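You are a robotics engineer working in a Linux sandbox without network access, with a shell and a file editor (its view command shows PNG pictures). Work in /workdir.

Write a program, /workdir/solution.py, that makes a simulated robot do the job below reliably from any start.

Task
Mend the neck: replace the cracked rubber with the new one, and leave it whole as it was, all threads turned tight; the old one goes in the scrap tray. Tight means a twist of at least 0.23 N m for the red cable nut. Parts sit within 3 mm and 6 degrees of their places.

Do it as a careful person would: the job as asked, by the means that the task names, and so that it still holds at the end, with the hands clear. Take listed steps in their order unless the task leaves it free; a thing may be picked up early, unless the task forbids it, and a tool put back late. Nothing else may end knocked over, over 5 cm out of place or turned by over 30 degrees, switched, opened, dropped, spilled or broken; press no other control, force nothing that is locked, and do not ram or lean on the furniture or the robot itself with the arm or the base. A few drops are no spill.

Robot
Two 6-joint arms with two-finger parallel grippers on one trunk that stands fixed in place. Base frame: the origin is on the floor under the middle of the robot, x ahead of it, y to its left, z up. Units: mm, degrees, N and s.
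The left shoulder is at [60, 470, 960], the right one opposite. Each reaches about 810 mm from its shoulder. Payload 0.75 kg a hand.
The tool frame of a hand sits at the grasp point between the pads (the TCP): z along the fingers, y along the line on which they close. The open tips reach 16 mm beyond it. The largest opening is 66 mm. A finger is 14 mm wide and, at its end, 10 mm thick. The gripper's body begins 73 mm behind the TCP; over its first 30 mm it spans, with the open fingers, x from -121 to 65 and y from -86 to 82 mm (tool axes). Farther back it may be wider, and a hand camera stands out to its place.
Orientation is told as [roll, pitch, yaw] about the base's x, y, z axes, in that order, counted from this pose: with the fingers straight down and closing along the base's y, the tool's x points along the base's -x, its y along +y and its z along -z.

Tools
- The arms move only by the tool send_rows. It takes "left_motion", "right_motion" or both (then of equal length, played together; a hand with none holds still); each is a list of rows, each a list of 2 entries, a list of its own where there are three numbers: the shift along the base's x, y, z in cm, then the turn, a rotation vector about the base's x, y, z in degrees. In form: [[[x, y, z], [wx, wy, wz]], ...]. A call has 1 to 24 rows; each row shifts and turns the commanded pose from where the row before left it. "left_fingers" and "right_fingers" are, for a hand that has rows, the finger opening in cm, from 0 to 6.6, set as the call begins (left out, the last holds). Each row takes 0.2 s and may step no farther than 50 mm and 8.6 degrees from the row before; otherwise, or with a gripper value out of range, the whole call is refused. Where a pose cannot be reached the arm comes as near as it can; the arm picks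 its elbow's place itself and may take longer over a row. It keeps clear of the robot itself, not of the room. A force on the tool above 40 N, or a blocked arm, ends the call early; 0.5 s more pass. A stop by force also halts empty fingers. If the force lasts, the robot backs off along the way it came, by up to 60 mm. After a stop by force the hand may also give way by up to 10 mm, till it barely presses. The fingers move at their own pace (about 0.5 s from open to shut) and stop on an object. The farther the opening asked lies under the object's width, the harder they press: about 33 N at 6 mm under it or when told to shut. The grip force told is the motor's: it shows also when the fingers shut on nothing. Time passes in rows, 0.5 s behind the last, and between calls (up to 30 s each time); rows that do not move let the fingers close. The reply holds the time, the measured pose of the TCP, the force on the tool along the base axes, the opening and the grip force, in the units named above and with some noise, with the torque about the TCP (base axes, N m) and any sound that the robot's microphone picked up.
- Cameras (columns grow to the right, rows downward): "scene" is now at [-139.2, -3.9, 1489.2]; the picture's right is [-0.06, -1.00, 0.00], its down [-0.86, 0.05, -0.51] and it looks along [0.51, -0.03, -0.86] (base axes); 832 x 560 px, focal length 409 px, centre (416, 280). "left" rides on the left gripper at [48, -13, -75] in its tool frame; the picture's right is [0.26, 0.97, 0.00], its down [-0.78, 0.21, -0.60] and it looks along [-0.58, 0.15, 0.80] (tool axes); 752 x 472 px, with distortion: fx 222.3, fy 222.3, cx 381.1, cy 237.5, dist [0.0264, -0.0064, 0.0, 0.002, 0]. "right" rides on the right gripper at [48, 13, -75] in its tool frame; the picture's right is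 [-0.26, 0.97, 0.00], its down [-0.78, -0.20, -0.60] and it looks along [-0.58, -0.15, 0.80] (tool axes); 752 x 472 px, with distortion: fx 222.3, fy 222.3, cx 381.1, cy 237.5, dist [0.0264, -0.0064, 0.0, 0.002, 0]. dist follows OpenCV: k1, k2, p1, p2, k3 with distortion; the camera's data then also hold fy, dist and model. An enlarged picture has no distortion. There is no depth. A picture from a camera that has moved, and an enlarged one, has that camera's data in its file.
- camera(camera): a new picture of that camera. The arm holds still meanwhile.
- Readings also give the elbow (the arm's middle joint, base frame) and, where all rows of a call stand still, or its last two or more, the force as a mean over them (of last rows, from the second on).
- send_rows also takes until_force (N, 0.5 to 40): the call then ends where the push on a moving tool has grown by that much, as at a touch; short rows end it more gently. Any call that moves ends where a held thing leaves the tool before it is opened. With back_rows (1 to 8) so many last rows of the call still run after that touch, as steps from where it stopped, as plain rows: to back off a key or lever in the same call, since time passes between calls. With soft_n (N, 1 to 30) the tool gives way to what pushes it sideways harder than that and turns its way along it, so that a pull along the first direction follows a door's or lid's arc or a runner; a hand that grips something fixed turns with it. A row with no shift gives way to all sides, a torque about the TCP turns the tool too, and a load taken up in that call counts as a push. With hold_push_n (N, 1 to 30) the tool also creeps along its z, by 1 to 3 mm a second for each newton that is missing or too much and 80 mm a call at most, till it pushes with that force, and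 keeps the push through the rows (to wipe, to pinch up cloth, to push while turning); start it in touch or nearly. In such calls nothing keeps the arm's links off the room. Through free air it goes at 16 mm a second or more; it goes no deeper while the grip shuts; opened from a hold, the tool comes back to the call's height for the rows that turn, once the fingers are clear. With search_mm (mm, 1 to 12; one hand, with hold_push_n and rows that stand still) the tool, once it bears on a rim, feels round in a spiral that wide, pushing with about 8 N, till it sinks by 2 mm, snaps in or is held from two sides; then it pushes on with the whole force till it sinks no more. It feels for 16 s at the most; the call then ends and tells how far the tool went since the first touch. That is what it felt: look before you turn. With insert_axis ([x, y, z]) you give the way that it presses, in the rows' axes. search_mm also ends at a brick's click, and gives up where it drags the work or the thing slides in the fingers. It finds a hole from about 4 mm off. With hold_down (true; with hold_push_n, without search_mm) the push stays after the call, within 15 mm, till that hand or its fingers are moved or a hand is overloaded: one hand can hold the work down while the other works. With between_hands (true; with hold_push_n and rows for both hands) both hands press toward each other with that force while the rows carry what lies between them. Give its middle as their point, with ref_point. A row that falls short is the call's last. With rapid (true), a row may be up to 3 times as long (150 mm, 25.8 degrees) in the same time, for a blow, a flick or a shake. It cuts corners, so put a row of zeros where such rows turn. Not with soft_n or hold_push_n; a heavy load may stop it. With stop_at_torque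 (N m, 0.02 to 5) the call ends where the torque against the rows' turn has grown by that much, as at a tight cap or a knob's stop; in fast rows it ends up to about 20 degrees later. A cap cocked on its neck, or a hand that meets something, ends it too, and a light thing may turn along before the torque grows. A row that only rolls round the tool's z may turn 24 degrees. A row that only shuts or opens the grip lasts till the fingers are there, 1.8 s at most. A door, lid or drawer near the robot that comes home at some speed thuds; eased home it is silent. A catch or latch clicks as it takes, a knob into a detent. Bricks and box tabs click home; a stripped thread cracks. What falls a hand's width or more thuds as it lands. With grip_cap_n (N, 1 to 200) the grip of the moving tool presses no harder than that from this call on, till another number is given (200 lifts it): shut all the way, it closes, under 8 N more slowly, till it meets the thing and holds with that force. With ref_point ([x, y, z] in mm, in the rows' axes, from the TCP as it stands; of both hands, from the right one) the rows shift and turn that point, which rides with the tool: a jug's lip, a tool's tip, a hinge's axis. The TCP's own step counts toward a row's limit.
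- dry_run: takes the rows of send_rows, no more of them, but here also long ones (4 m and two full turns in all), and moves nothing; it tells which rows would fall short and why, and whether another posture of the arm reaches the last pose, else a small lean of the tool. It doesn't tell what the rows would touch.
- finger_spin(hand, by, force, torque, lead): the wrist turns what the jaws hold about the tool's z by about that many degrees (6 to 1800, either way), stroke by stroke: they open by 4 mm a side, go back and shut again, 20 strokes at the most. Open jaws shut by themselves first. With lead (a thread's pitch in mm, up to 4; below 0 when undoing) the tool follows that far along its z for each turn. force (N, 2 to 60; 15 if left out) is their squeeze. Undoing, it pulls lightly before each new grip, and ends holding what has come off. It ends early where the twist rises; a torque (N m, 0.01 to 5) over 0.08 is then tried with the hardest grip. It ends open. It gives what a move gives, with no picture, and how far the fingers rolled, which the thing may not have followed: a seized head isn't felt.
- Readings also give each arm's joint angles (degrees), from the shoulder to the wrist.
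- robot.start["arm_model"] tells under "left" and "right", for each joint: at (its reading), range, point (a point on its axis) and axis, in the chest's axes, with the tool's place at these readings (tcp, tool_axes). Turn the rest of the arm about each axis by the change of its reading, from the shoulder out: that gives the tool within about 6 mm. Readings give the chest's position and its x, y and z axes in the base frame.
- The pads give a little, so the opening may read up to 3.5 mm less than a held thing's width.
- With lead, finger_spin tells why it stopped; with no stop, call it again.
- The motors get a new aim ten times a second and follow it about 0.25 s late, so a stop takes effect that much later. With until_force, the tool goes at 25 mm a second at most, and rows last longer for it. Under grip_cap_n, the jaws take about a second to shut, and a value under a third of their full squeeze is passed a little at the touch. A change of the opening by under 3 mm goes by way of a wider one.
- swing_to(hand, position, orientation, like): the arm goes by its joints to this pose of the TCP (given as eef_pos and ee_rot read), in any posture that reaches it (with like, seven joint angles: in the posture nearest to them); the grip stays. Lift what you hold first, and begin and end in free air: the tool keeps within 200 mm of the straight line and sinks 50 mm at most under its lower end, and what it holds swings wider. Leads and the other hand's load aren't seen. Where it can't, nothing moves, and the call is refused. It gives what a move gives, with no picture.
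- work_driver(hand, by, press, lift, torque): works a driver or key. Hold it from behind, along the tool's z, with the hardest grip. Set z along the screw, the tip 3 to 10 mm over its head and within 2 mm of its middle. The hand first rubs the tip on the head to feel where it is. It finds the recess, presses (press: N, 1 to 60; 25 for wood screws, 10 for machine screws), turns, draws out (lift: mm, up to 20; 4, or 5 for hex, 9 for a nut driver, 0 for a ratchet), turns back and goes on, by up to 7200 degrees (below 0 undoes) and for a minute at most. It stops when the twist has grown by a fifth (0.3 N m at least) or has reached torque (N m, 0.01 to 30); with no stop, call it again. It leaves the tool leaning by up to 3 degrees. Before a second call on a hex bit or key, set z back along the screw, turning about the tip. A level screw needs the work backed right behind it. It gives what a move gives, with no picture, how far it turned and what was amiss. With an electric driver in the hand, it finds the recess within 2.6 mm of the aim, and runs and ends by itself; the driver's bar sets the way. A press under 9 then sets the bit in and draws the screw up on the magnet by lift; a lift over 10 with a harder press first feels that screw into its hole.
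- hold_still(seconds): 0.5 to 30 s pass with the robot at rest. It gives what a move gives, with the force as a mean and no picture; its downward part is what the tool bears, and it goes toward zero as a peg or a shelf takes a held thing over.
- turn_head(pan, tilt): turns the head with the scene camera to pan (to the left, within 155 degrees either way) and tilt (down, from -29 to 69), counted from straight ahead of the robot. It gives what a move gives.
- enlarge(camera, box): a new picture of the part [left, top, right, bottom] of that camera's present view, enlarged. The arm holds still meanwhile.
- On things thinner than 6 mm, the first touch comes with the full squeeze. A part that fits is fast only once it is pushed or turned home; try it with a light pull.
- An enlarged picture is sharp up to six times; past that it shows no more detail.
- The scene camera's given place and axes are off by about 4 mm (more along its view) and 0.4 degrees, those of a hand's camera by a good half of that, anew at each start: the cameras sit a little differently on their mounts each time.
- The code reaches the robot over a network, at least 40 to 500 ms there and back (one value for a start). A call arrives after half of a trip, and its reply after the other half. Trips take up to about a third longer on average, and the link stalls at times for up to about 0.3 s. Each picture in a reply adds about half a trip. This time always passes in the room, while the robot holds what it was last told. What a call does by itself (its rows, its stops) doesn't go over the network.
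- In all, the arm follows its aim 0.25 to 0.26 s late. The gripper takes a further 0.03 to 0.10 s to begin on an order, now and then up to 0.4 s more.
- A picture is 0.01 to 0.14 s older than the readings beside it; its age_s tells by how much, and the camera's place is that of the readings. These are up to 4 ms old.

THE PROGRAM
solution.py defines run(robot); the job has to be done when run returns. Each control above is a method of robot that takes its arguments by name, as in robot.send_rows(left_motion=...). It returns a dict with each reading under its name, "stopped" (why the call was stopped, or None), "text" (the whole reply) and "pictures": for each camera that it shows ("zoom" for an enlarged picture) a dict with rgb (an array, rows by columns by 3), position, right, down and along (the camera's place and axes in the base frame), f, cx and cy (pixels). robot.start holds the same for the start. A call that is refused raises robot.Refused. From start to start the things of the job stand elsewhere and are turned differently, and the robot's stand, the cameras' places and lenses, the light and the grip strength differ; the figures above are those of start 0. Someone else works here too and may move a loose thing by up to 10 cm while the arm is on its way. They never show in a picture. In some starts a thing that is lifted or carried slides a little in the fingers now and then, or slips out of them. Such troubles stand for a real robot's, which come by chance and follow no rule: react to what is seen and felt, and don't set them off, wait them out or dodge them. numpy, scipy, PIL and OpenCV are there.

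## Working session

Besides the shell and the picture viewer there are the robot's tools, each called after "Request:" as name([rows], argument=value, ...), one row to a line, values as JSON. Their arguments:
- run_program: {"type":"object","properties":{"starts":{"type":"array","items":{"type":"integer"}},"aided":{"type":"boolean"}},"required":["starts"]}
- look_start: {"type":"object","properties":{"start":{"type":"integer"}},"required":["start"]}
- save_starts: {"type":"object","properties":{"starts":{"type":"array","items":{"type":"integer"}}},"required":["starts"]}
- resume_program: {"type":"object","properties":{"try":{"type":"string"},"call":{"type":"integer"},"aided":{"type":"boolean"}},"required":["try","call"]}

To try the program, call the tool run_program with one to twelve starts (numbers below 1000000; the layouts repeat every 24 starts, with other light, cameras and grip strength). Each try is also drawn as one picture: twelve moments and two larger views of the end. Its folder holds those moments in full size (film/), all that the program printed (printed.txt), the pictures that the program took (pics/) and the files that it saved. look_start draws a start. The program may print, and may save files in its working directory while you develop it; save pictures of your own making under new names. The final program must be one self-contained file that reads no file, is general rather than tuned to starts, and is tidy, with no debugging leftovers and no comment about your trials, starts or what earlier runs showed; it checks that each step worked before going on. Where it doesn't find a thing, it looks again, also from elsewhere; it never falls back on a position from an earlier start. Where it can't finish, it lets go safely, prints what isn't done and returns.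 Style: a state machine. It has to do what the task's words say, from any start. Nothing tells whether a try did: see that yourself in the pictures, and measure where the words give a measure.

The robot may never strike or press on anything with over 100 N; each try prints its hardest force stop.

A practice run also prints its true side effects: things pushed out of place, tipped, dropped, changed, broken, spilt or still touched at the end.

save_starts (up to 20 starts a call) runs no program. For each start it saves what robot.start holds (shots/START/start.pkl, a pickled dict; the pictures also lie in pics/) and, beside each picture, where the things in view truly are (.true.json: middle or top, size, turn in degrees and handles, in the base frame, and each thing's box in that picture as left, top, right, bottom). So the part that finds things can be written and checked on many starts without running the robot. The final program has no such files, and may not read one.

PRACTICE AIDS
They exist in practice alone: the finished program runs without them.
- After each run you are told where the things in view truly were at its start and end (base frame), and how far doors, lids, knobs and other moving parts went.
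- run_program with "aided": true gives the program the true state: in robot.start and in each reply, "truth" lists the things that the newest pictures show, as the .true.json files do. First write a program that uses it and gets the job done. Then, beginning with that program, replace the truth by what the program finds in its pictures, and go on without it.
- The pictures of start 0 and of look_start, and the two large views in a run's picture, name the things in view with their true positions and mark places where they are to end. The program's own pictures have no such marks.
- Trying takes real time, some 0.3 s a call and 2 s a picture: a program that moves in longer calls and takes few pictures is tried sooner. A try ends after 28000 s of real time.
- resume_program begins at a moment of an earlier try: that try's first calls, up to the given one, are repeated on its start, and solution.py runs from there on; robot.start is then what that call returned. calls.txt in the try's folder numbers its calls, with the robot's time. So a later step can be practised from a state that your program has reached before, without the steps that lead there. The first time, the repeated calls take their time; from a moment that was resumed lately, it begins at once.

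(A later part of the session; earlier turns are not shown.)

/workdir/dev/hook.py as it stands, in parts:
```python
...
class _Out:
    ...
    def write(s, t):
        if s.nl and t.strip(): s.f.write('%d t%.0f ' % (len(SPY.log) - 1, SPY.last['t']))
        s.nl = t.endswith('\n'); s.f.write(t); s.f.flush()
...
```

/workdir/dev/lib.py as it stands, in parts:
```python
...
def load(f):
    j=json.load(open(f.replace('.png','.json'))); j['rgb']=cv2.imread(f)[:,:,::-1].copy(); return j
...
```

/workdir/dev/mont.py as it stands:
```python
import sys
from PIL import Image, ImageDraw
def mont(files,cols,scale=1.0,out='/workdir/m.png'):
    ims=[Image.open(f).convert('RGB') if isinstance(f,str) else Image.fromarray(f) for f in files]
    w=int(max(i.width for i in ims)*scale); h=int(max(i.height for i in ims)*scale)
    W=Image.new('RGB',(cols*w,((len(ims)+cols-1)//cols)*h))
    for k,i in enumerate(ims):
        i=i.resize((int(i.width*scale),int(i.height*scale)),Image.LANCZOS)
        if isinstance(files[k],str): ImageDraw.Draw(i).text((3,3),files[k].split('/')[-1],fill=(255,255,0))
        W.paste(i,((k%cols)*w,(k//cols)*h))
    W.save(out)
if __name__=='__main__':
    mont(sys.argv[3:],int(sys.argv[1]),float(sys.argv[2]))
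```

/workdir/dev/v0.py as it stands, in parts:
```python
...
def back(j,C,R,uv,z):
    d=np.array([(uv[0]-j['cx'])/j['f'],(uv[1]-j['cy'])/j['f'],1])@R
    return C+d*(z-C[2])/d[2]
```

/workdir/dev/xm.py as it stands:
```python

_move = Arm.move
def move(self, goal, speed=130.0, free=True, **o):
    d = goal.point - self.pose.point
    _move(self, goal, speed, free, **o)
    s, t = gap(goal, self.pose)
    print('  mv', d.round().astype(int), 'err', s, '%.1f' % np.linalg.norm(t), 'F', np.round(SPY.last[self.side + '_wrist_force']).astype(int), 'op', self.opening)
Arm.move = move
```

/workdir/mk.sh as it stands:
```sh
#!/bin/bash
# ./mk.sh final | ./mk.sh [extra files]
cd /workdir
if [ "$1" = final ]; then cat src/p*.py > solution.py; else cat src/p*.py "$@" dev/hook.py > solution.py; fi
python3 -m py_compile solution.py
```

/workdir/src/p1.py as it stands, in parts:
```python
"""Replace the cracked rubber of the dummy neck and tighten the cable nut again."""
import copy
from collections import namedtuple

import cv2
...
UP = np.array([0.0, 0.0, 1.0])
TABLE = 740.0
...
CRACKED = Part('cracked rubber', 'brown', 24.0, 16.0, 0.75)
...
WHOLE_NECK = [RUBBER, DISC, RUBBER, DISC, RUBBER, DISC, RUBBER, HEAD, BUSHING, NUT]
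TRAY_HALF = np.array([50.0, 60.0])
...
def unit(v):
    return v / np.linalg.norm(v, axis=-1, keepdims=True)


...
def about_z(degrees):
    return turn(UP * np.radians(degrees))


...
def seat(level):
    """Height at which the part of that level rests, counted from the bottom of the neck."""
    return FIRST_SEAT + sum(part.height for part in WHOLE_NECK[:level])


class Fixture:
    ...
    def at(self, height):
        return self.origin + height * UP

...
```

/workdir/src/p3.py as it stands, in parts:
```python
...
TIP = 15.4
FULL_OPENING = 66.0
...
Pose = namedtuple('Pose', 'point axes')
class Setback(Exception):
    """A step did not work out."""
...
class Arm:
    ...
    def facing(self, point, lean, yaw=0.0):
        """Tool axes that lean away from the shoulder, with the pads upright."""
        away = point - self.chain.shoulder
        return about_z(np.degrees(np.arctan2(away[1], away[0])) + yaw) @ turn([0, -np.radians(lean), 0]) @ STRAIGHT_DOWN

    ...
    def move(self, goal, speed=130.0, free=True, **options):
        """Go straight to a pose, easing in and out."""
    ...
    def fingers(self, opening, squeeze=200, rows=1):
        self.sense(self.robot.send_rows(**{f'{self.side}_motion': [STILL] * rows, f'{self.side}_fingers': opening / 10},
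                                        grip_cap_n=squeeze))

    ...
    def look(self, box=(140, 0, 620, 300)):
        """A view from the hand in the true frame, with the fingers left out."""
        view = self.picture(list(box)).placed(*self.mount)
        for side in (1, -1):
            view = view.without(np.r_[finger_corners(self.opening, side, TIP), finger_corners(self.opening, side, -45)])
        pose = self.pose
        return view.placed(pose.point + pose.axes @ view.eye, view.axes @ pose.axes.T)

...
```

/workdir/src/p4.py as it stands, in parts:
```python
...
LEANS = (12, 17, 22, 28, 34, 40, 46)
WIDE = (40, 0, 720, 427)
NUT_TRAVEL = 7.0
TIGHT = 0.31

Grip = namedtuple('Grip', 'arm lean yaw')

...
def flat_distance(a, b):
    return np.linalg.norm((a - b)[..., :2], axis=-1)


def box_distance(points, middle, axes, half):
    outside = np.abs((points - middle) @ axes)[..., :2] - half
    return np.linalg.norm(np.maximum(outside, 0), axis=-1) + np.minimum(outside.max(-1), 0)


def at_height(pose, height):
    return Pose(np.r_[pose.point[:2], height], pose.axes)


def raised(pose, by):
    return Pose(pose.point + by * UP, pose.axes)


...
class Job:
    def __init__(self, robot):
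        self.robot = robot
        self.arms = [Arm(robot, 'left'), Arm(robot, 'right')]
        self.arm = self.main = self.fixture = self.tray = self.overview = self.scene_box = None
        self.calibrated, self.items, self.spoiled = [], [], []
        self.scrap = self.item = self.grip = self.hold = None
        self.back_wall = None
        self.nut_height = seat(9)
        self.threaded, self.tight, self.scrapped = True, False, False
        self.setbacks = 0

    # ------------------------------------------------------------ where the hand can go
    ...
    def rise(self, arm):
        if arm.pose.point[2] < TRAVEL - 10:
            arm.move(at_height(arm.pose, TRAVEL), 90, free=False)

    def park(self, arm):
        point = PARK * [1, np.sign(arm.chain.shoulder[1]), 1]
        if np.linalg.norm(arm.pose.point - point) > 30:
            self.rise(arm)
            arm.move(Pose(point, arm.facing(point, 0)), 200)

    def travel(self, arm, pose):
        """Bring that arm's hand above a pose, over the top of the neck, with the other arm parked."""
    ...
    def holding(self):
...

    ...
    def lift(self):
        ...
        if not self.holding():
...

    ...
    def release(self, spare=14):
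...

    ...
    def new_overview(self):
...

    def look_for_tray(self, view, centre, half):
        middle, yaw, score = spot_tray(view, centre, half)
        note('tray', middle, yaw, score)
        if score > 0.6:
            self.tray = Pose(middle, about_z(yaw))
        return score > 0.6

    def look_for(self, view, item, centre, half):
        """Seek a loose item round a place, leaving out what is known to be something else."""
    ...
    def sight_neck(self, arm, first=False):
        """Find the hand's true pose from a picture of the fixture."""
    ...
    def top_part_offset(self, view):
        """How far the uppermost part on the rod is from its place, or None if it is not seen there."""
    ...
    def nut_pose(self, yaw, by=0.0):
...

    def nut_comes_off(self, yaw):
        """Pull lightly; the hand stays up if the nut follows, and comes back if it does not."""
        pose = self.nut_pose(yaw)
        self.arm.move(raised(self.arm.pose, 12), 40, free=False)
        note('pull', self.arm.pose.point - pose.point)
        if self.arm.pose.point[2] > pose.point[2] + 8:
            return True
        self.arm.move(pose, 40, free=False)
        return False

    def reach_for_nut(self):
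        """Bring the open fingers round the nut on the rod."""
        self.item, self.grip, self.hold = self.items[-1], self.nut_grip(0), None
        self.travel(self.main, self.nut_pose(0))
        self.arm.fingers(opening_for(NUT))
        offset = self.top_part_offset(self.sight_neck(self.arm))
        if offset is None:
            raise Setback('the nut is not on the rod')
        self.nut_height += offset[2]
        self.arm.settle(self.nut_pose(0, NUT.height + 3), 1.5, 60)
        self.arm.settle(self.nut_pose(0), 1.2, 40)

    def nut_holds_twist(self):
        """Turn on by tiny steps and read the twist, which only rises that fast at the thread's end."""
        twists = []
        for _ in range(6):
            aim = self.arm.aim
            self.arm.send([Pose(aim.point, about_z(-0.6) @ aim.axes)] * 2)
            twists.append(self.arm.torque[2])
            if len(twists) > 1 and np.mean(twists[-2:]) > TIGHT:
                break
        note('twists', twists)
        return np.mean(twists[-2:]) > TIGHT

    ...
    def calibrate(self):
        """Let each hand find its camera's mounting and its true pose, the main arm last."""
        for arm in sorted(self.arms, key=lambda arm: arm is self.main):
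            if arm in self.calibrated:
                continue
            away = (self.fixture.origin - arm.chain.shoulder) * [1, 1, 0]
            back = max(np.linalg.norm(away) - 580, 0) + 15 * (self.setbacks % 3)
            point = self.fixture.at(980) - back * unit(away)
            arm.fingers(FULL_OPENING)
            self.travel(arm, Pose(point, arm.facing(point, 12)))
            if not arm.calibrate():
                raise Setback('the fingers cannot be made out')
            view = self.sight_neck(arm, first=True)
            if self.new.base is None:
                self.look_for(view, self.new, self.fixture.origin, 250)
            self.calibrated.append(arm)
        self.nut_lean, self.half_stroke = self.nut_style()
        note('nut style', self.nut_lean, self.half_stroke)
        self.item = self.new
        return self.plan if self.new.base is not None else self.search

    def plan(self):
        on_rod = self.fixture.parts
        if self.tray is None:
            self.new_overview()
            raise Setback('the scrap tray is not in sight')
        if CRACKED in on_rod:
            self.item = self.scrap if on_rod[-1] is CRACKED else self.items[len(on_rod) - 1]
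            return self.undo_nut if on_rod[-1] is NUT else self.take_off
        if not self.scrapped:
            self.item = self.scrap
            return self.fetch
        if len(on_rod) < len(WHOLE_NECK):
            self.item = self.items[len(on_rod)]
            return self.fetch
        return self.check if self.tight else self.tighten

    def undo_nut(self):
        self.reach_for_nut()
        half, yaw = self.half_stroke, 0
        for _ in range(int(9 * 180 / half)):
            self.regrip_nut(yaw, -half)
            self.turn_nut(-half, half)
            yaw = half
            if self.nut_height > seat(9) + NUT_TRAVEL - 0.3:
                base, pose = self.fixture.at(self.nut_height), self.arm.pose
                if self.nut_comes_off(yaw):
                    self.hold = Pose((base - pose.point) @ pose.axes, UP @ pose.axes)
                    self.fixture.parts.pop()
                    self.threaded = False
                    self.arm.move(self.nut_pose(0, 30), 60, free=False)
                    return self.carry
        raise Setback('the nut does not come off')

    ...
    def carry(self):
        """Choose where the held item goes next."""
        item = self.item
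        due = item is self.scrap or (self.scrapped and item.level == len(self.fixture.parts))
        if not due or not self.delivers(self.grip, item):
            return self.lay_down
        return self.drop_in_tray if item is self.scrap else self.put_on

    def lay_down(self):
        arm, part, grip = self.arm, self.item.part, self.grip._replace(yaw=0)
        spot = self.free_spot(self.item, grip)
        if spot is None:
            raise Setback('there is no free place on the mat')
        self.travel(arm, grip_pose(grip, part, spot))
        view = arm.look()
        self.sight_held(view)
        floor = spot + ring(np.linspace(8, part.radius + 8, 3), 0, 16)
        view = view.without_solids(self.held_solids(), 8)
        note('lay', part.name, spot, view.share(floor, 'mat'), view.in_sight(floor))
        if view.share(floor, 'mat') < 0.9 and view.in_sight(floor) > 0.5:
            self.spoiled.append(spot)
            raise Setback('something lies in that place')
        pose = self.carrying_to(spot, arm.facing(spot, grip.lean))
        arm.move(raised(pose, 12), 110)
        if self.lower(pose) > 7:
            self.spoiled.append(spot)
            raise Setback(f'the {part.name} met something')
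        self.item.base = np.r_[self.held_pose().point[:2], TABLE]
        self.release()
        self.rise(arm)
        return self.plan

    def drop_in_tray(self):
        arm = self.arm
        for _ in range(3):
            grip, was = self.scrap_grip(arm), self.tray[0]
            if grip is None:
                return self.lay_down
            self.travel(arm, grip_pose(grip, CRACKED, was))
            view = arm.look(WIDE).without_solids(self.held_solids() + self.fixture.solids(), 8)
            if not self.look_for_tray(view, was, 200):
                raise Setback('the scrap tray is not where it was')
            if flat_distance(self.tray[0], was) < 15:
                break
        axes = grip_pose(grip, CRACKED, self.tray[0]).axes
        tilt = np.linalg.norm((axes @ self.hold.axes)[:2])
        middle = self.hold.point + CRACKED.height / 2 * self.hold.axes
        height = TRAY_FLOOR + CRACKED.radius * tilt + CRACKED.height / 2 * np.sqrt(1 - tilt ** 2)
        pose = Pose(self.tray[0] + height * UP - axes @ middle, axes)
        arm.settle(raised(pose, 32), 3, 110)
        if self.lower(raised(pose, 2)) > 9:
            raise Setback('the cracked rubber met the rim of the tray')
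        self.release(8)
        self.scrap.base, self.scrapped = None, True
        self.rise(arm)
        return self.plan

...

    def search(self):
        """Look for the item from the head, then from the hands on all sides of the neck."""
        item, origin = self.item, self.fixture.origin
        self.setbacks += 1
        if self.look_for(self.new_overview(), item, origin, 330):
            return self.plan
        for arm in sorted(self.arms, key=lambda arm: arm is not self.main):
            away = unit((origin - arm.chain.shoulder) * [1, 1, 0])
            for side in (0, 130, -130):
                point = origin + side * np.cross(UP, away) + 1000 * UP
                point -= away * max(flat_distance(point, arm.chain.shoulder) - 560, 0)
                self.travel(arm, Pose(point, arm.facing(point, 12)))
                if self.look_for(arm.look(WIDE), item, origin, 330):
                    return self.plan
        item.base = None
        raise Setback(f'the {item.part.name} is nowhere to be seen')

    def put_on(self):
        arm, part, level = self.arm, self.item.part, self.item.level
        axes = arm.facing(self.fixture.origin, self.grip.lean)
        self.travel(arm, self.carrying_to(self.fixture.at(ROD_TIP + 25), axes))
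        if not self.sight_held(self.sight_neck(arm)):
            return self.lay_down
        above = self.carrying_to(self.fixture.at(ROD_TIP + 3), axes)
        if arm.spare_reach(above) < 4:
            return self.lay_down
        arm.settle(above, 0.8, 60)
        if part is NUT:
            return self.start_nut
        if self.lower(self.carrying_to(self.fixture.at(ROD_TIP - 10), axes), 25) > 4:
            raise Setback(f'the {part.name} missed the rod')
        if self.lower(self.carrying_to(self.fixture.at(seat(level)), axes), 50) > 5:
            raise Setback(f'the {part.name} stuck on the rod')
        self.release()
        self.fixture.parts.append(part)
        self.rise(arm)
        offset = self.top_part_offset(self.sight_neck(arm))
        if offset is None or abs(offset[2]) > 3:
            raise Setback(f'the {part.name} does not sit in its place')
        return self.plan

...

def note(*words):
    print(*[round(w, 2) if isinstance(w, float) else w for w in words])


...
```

```bash
cd /workdir && python3 - <<'E'
import pickle
L=pickle.load(open('runs/012_start0/log.pkl','rb'))
print(L[0].keys())
import re
for i,e in enumerate(L):
    t=e.get('text','')
    if re.search('sound|heard|thud|click|crack',t): print(i,[l for l in t.split('\n') if re.search('sound|heard|thud|click|crack',l)][:2])
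print(L[359]['text'][:1500])
print(L[5]['call'], L[6]['call'], L[7]['call'])
E
ls runs/012_start0 | grep -v fit_; cat runs/012_start0/printed.txt | tail -5
```

```text
dict_keys(['stopped', 'text', 't', 'left_eef_pos', 'left_ee_rot', 'left_wrist_force', 'left_ft_torque', 'left_opening', 'left_grasp_force', 'left_joint angles', 'left_elbow', 'right_eef_pos', 'right_ee_rot', 'right_wrist_force', 'right_ft_torque', 'right_opening', 'right_grasp_force', 'right_joint angles', 'right_elbow', 'chest position', 'chest axes', 'head pan, tilt', 'truth', 'arm_model', 'pics', 'call'])
t: 733.8
left_eef_pos: [436.8, 124.8, 906.0]
left_ee_rot: [0.6, 0.2, -130.3]
left_wrist_force: [5.0, -4.3, 0.1]
left_ft_torque: [0.01, -0.02, 0.42]
left_opening: 28.4
left_grasp_force: 33.0
left_joint angles: [42.6, 34.0, 0.0, 69.5, -0.3, 75.9, -87.7]
left_elbow: [220.1, 321.5, 1173.6]
right_eef_pos: [244.7, -402.5, 1079.8]
right_ee_rot: [-3.2, -2.0, 21.8]
right_wrist_force: [0.5, -0.7, -0.2]
right_ft_torque: [0.0, 0.01, -0.01]
right_opening: 66.1
right_grasp_force: 0.1
right_joint angles: [23.4, -32.0, 0.0, 115.6, -3.2, 94.5, 1.3]
right_elbow: [-38.7, -514.3, 1243.9]
left joints allow a turn about the tool's z of: [80.0, -260.0]
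chest position: [0.2, -0.1, 959.9]
chest axes: [[1.0, 0.0, -0.0002], [0.0, 1.0, 0.0001], [0.0002, -0.0001, 1.0]]
head pan, tilt: [-0.1, 50.1]
('turn_head', {'pan': 0, 'tilt': 50}) ('camera', {'camera': 'scene'}) ('enlarge', {'camera': 'scene', 'box': [182, 220, 520, 397]})
calls.txt
film
film.png
log.pkl
log.txt
pics
printed.txt
solution.py
369 t752 scrap 1.0
369 t752 The neck is mended and the cracked rubber lies in the scrap tray.
```

View /workdir/runs/012_start0/film.png

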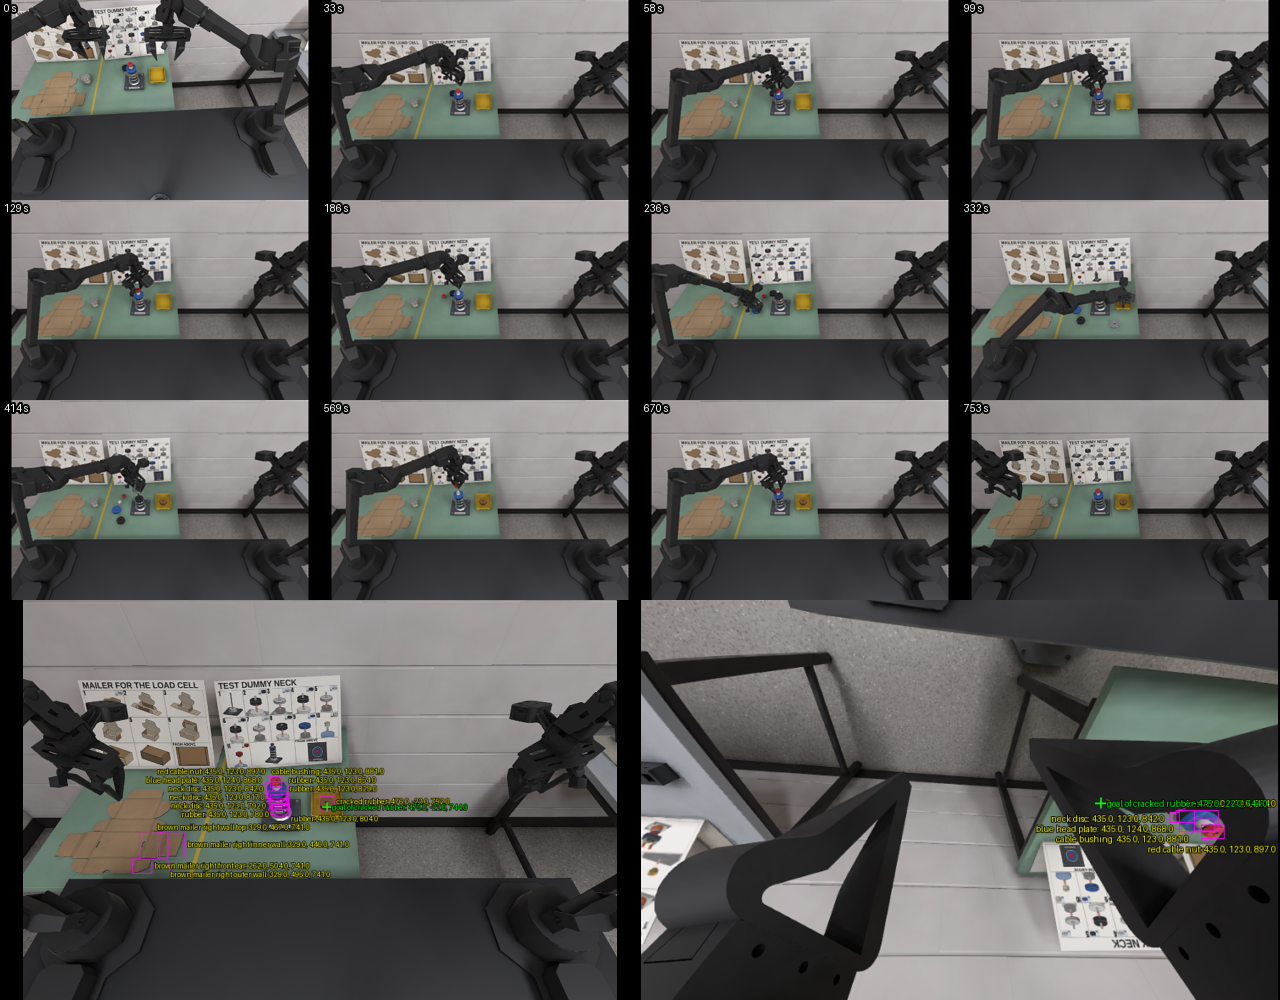

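```bash
cd /workdir && python3 - <<'E'
import json,glob,pickle
for f in sorted(glob.glob('shots/5/pics/*scene*.true.json')):
    d=json.load(open(f))
    print(d.keys())
    for t in d['things']:
        if 'mailer' in t['name']: continue
        print({k:v for k,v in t.items() if k not in('box',)})
L=pickle.load(open('runs/012_start0/log.pkl','rb'))
for t in L[-1]['truth']['things'] if isinstance(L[-1]['truth'],dict) else L[-1]['truth']:
    if 'mailer' in t['name']: continue
    print({k:v for k,v in t.items() if k not in('box',)})
E
ls runs/*/pics | grep -c png; ls *.png dev/*.png 2>/dev/null
```

```text
dict_keys(['time_s', 'things'])
{'name': 'rubber', 'centre': [485.0, 123.0, 780.0], 'size': [48.0, 48.0, 16.0], 'yaw': -90.0, 'tilt': 0, 'foot_top_z': [772.0, 788.0]}
{'name': 'neck disc', 'centre': [485.0, 123.0, 792.0], 'size': [57.0, 57.0, 9.0], 'yaw': -90.0, 'tilt': 0, 'foot_top_z': [788.0, 797.0]}
{'name': 'rubber', 'centre': [485.0, 123.0, 805.0], 'size': [48.0, 48.0, 16.0], 'yaw': -90.0, 'tilt': 0, 'foot_top_z': [797.0, 813.0]}
{'name': 'neck disc', 'centre': [485.0, 123.0, 817.0], 'size': [57.0, 57.0, 9.0], 'yaw': -90.0, 'tilt': 0, 'foot_top_z': [813.0, 822.0]}
{'name': 'rubber', 'centre': [418.0, 250.0, 748.0], 'size': [48.0, 48.0, 16.0], 'yaw': 162.0, 'tilt': 0, 'foot_top_z': [740.0, 756.0]}
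{'name': 'neck disc', 'centre': [485.0, 123.0, 842.0], 'size': [57.0, 57.0, 9.0], 'yaw': -90.0, 'tilt': 0, 'foot_top_z': [838.0, 847.0]}
{'name': 'rubber', 'centre': [485.0, 123.0, 855.0], 'size': [48.0, 48.0, 16.0], 'yaw': -90.0, 'tilt': 0, 'foot_top_z': [847.0, 863.0]}
{'name': 'blue head plate', 'centre': [485.0, 123.0, 869.0], 'size': [57.0, 57.0, 12.0], 'yaw': -90.0, 'tilt': 0, 'foot_top_z': [863.0, 875.0]}
{'name': 'cable bushing', 'centre': [485.0, 123.0, 882.0], 'size': [22.0, 22.0, 14.0], 'yaw': -90.0, 'tilt': 0, 'foot_top_z': [875.0, 889.0]}
{'name': 'red cable nut', 'centre': [485.0, 123.0, 897.0], 'size': [30.0, 30.0, 17.0], 'yaw': -90.0, 'tilt': 0, 'foot_top_z': [888.0, 905.0]}
{'name': 'cracked rubber', 'centre': [485.0, 123.0, 830.0], 'size': [48.0, 48.0, 16.0], 'yaw': -90.0, 'tilt': 0, 'foot_top_z': [822.0, 838.0]}
{'name': 'neck scrap', 'top': [525.0, -22.0, 744.0], 'size': [94.0, 114.0], 'yaw': -90.0}
{'name': 'scrap tray', 'centre': [525.0, -22.0, 752.0], 'size': [100.0, 120.0, 25.0], 'yaw': -90.0, 'tilt': 0, 'foot_top_z': [740.0, 765.0]}
{'name': 'rubber', 'centre': [435.0, 123.0, 780.0], 'size': [48.0, 48.0, 16.0], 'yaw': -90.0, 'tilt': 0, 'foot_top_z': [772.0, 788.0]}
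{'name': 'neck disc', 'centre': [435.0, 123.0, 792.0], 'size': [57.0, 57.0, 9.0], 'yaw': -90.0, 'tilt': 0, 'foot_top_z': [788.0, 797.0]}
{'name': 'rubber', 'centre': [435.0, 123.0, 804.0], 'size': [48.0, 48.0, 16.0], 'yaw': -90.0, 'tilt': 0, 'foot_top_z': [796.0, 813.0]}
{'name': 'neck disc', 'centre': [435.0, 123.0, 817.0], 'size': [57.0, 57.0, 9.0], 'yaw': -90.0, 'tilt': 0, 'foot_top_z': [812.0, 821.0]}
{'name': 'rubber', 'centre': [435.0, 123.0, 829.0], 'size': [48.0, 48.0, 16.0], 'yaw': 168.0, 'tilt': 0, 'foot_top_z': [821.0, 837.0]}
{'name': 'neck disc', 'centre': [435.0, 123.0, 842.0], 'size': [57.0, 57.0, 9.0], 'yaw': -92.0, 'tilt': 0, 'foot_top_z': [837.0, 846.0]}
{'name': 'rubber', 'centre': [435.0, 123.0, 854.0], 'size': [48.0, 48.0, 16.0], 'yaw': -121.0, 'tilt': 0, 'foot_top_z': [846.0, 862.0]}
{'name': 'blue head plate', 'centre': [435.0, 124.0, 868.0], 'size': [57.0, 57.0, 12.0], 'yaw': -91.0, 'tilt': 0, 'foot_top_z': [862.0, 874.0]}
{'name': 'cable bushing', 'centre': [435.0, 123.0, 881.0], 'size': [22.0, 22.0, 14.0], 'yaw': -92.0, 'tilt': 0, 'foot_top_z': [874.0, 888.0]}
{'name': 'red cable nut', 'centre': [435.0, 123.0, 897.0], 'size': [30.0, 30.0, 17.0], 'yaw': 67.0, 'tilt': 0, 'foot_top_z': [888.0, 905.0]}
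{'name': 'cracked rubber', 'centre': [476.0, -22.0, 752.0], 'size': [48.0, 48.0, 16.0], 'yaw': -57.0, 'tilt': 0, 'foot_top_z': [744.0, 760.0]}
{'name': 'neck scrap', 'top': [475.0, -22.0, 744.0], 'size': [94.0, 114.0], 'yaw': -90.0}
199
m.png
m2.png
m_scene.png
```

```bash
cd /workdir && ls runs/012_start0/pics | grep png | tr '\n' ' ' | cut -c1-1500; echo; ls runs/00*/pics | grep -n zoom | head -5; ls -d runs/*
```

```text
000_left.png 000_right.png 000_scene.png 008_scene.png 009_zoom.png 014_zoom.png 015_zoom.png 022_zoom.png 023_zoom.png 028_zoom.png 103_zoom.png 113_zoom.png 121_zoom.png 130_zoom.png 138_zoom.png 147_zoom.png 155_zoom.png 164_zoom.png 173_zoom.png 182_zoom.png 190_zoom.png 200_zoom.png 208_zoom.png 220_zoom.png 226_zoom.png 233_zoom.png 243_zoom.png 248_zoom.png 256_zoom.png 264_zoom.png 269_zoom.png 278_zoom.png 286_zoom.png 292_zoom.png 299_zoom.png 309_zoom.png 314_zoom.png 323_zoom.png 336_zoom.png 417_zoom.png 419_zoom.png 

10:004_zoom.json
11:004_zoom.png
12:005_zoom.json
13:005_zoom.png
14:006_zoom.json
runs/003_start0
runs/004_start0
runs/005_start0
runs/006_start0
runs/007_start13
runs/007_start14
runs/007_start2
runs/007_start7
runs/008_start0
runs/008_start4
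runs/009_start0
runs/010_start0
runs/011_start0
runs/012_start0
```

```bash
cd /workdir && python3 dev/mont.py 2 1 runs/012_start0/pics/009_zoom.png runs/012_start0/pics/147_zoom.png runs/012_start0/pics/286_zoom.png runs/012_start0/pics/419_zoom.png
```

```text
(no output)
```

View /workdir/m.png

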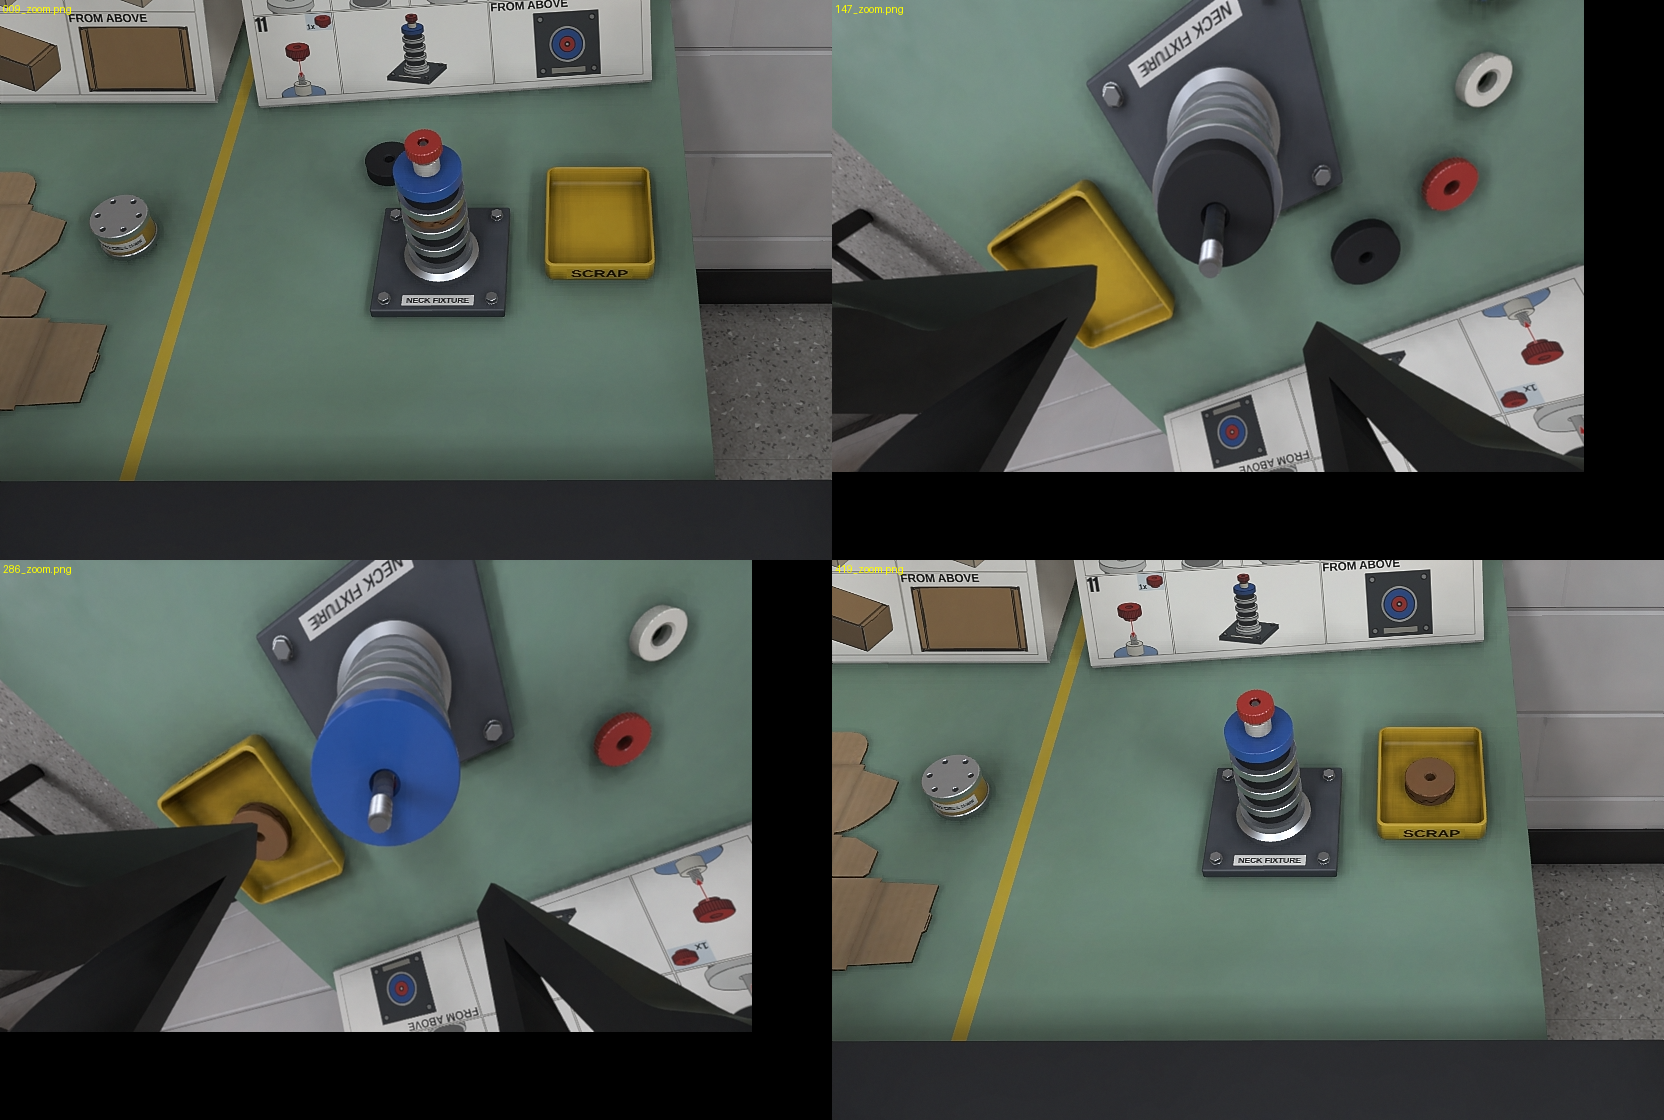

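```bash
cd /workdir && python3 - <<'E'
import re
p='src/p4.py'; s=open(p).read()
def rep(a,b,n=1):
    global s
    assert s.count(a)>=1,a
    s=s.replace(a,b,n)
rep("""TIGHT = 0.31
""","""TIGHT = 0.31
MOST_SETBACKS, MOST_IN_A_ROW = 30, 6
""")
rep("""        self.calibrated, self.items, self.spoiled = [], [], []
        self.scrap = self.item = self.grip = self.hold = None
        self.back_wall = None
        self.nut_height = seat(9)
        self.threaded, self.tight, self.scrapped = True, False, False
        self.setbacks = 0
""","""        self.calibrated, self.items, self.spoiled, self.lookalikes = [], [], [], []
        self.scrap = self.new = self.item = self.grip = self.hold = None
        self.back_wall = self.nut_lean = self.half_stroke = None
        self.nut_height = seat(9)
        self.threaded, self.tight, self.scrapped, self.tray_in_sight = True, False, False, False
        self.setbacks = collections.Counter()
""")
rep("""        if score > 0.6:
            self.tray = Pose(middle, about_z(yaw))
        return score > 0.6
""","""        self.tray_in_sight = score > 0.6
        if self.tray_in_sight:
            self.tray = Pose(middle, about_z(yaw))
        return self.tray_in_sight
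""")
rep("""    def look_for_tray(self""","""    def views_all_round(self):
        \"\"\"Views of the mat: from the head, then from the hands on all sides of the neck.\"\"\"
        yield self.new_overview()
        origin = self.fixture.origin
        for arm in sorted(self.arms, key=lambda arm: arm is not self.main):
            away = unit((origin - arm.chain.shoulder) * [1, 1, 0])
            for side in (0, 130, -130):
                point = origin + side * np.cross(UP, away) + 1000 * UP
                point -= away * max(flat_distance(point, arm.chain.shoulder) - 560, 0)
                self.travel(arm, Pose(point, arm.facing(point, 12)))
                yield arm.look(WIDE)

    def look_for_tray(self""")
a=s.index("    def search(self):"); b=s.index("    def put_on(self):")
s=s[:a]+'''    def search(self):
        item = self.item
        item.base = None
        if not any(self.look_for(view, item, self.fixture.origin, 330) for view in self.views_all_round()):
            raise Setback(f'the {item.part.name} is nowhere to be seen')
        if item is self.scrap and self.tray and box_distance(item.base, *self.tray, TRAY_HALF) < -15:
            item.base, self.scrapped = None, True
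        return self.plan

    def search_tray(self):
        if not any(self.look_for_tray(view, self.fixture.origin, 400) for view in self.views_all_round()):
            raise Setback('the scrap tray is nowhere to be seen')
        return self.plan

'''+s[b:]
rep("""        if self.tray is None:
            self.new_overview()
            raise Setback('the scrap tray is not in sight')
""","""        if not self.tray_in_sight and not self.scrapped:
            return self.search_tray
""")
rep("""                raise Setback('the scrap tray is not where it was')""","""                return self.lay_down""")
rep("15 * (self.setbacks % 3)","15 * (self.setbacks.total() % 3)")
a=s.index("def note(*words):")
s=s[:a].rstrip('\n')+'''

    def recover(self):
        """Get the hand clear after a setback."""
        if self.fixture is None:
            return self.survey
        if len(self.calibrated) < len(self.arms):
            return self.calibrate
        if self.holding():
            self.lift()
            return self.carry
        if self.hold:
            self.item.base = None
        self.release()
        self.rise(self.arm)
        return self.take_stock

    def take_stock(self):
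        """Find out whether the item at hand is on the rod: a part that was lost may have fallen onto it."""
        item, fixture = self.item, self.fixture
        if item.base is not None or len(fixture.parts) - item.level not in (0, 1):
            return self.plan
        yaw = (0, 25, -25)[self.setbacks.total() % 3]
        self.travel(self.main, Pose(fixture.origin, self.main.facing(fixture.origin, LEANS[0], yaw)))
        self.main.fingers(FULL_OPENING)
        below = fixture.parts[:item.level]
        for parts in (below + [item.part], below):
            fixture.parts = parts
            try:
                offset = self.top_part_offset(self.sight_neck(self.main))
            except Setback:
                continue
            if offset is not None:
                return self.search if parts is below else self.plan
        raise Setback(f'it cannot be made out whether the {item.part.name} is on the rod')

    def give_up(self):
        """Let go safely and tell what is not done."""
        with contextlib.suppress(Setback, self.robot.Refused):
            if self.holding():
                self.lay_down()
        with contextlib.suppress(Setback, self.robot.Refused):
            if self.holding():
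                self.arm.move(at_height(self.arm.pose, TABLE + TIP), 25, free=False, until_force=12)
        for arm in sorted(self.arms, key=lambda arm: arm is not self.arm):
            with contextlib.suppress(Setback, self.robot.Refused):
                arm.fingers(FULL_OPENING)
                self.park(arm)
        parts = self.fixture.parts if self.fixture else [CRACKED]
        undone = [text for text, done in (('the cracked rubber is not in the scrap tray', self.scrapped),
                                          ('the neck is not whole with the new rubber', parts == WHOLE_NECK),
                                          ('the nut is not tight', self.tight)) if not done]
        print('Not done:', '; '.join(undone) or 'the result could not be checked')
        return None

    def after_setback(self, state, trouble):
        print(f'Setback in {state.__name__}: {trouble}')
        step = state.__name__, self.item
        self.setbacks[step] += 1
        hopeless = self.setbacks[step] >= MOST_IN_A_ROW or self.setbacks.total() >= MOST_SETBACKS
        return self.give_up if hopeless else self.recover


def note(*words):
    print(*[round(float(w), 2) if isinstance(w, float) else w for w in words])


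def run(robot):
    job = Job(robot)
    state = job.survey
    while state:
        note('==', state.__name__)
        try:
            state = state()
        except (Setback, robot.Refused) as trouble:
            state = job.after_setback(state, trouble)
'''
rep("note('twists', twists)","note('twists', np.round(twists, 2).tolist())")
rep("""        self.item.base = np.r_""","""        self.item.base = np.r_""")
open(p,'w').write(s)
p='src/p1.py'; s=open(p).read()
rep("import copy\nfrom collections import namedtuple\n","import contextlib\nimport copy\nfrom collections import Counter, namedtuple\n")
open(p,'w').write(s)
p='src/p4.py'; s=open(p).read()
rep("collections.Counter()","Counter()")
open(p,'w').write(s)
E
python3 --version; grep -n "def release" -A4 src/p4.py; grep -n "total()" src/p4.py
```

```text
Python 3.13.15
236:    def release(self, spare=14):
237-        self.arm.fingers(min(2 * self.item.part.radius + spare, FULL_OPENING))
238-        self.hold = None
239-
240-    # ------------------------------------------------------------ looking
450:            back = max(np.linalg.norm(away) - 580, 0) + 15 * (self.setbacks.total() % 3)
706:        yaw = (0, 25, -25)[self.setbacks.total() % 3]
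743:        hopeless = self.setbacks[step] >= MOST_IN_A_ROW or self.setbacks.total() >= MOST_SETBACKS
```

```bash
cd /workdir && python3 - <<'E'
p='src/p4.py'; s=open(p).read()
def rep(a,b,n=1):
    global s
    assert s.count(a)>=1,a
    s=s.replace(a,b,n)
a=s.index("    def nut_comes_off(self, yaw):"); b=s.index("    def reach_for_nut(self):")
s=s[:a]+'''    def nut_comes_off(self, yaw):
        """Pull lightly: a loose nut is taken along, else the hand comes back."""
        start = self.arm.pose
        self.arm.move(raised(start, 12), 40, free=False)
        note('pull', self.arm.pose.point - start.point)
        if self.arm.pose.point[2] < start.point[2] + 8:
            self.arm.move(self.nut_pose(yaw), 40, free=False)
            return False
        self.nut_height, self.threaded = seat(9) + NUT_TRAVEL, False
        self.hold = Pose((self.fixture.at(self.nut_height) - start.point) @ start.axes, UP @ start.axes)
        self.fixture.parts.pop()
        self.arm.move(self.nut_pose(0, 30), 60, free=False)
        return True

'''+s[b:]
rep("""            if self.nut_height > seat(9) + NUT_TRAVEL - 0.3:
                base, pose = self.fixture.at(self.nut_height), self.arm.pose
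                if self.nut_comes_off(yaw):
                    self.hold = Pose((base - pose.point) @ pose.axes, UP @ pose.axes)
                    self.fixture.parts.pop()
                    self.threaded = False
                    self.arm.move(self.nut_pose(0, 30), 60, free=False)
                    return self.carry
""","""            if self.nut_height > seat(9) + NUT_TRAVEL - 0.3 and self.nut_comes_off(yaw):
                return self.carry
""")
rep("""                if self.nut_comes_off(yaw):
                    self.arm.move(self.nut_pose(yaw, NUT_TRAVEL), 30, free=False)
                    self.nut_height = seat(9) + NUT_TRAVEL
                    raise""","""                if self.nut_comes_off(yaw):
                    raise""")
open(p,'w').write(s)
E
./mk.sh dev/xm.py
```

```text
(no output)
```

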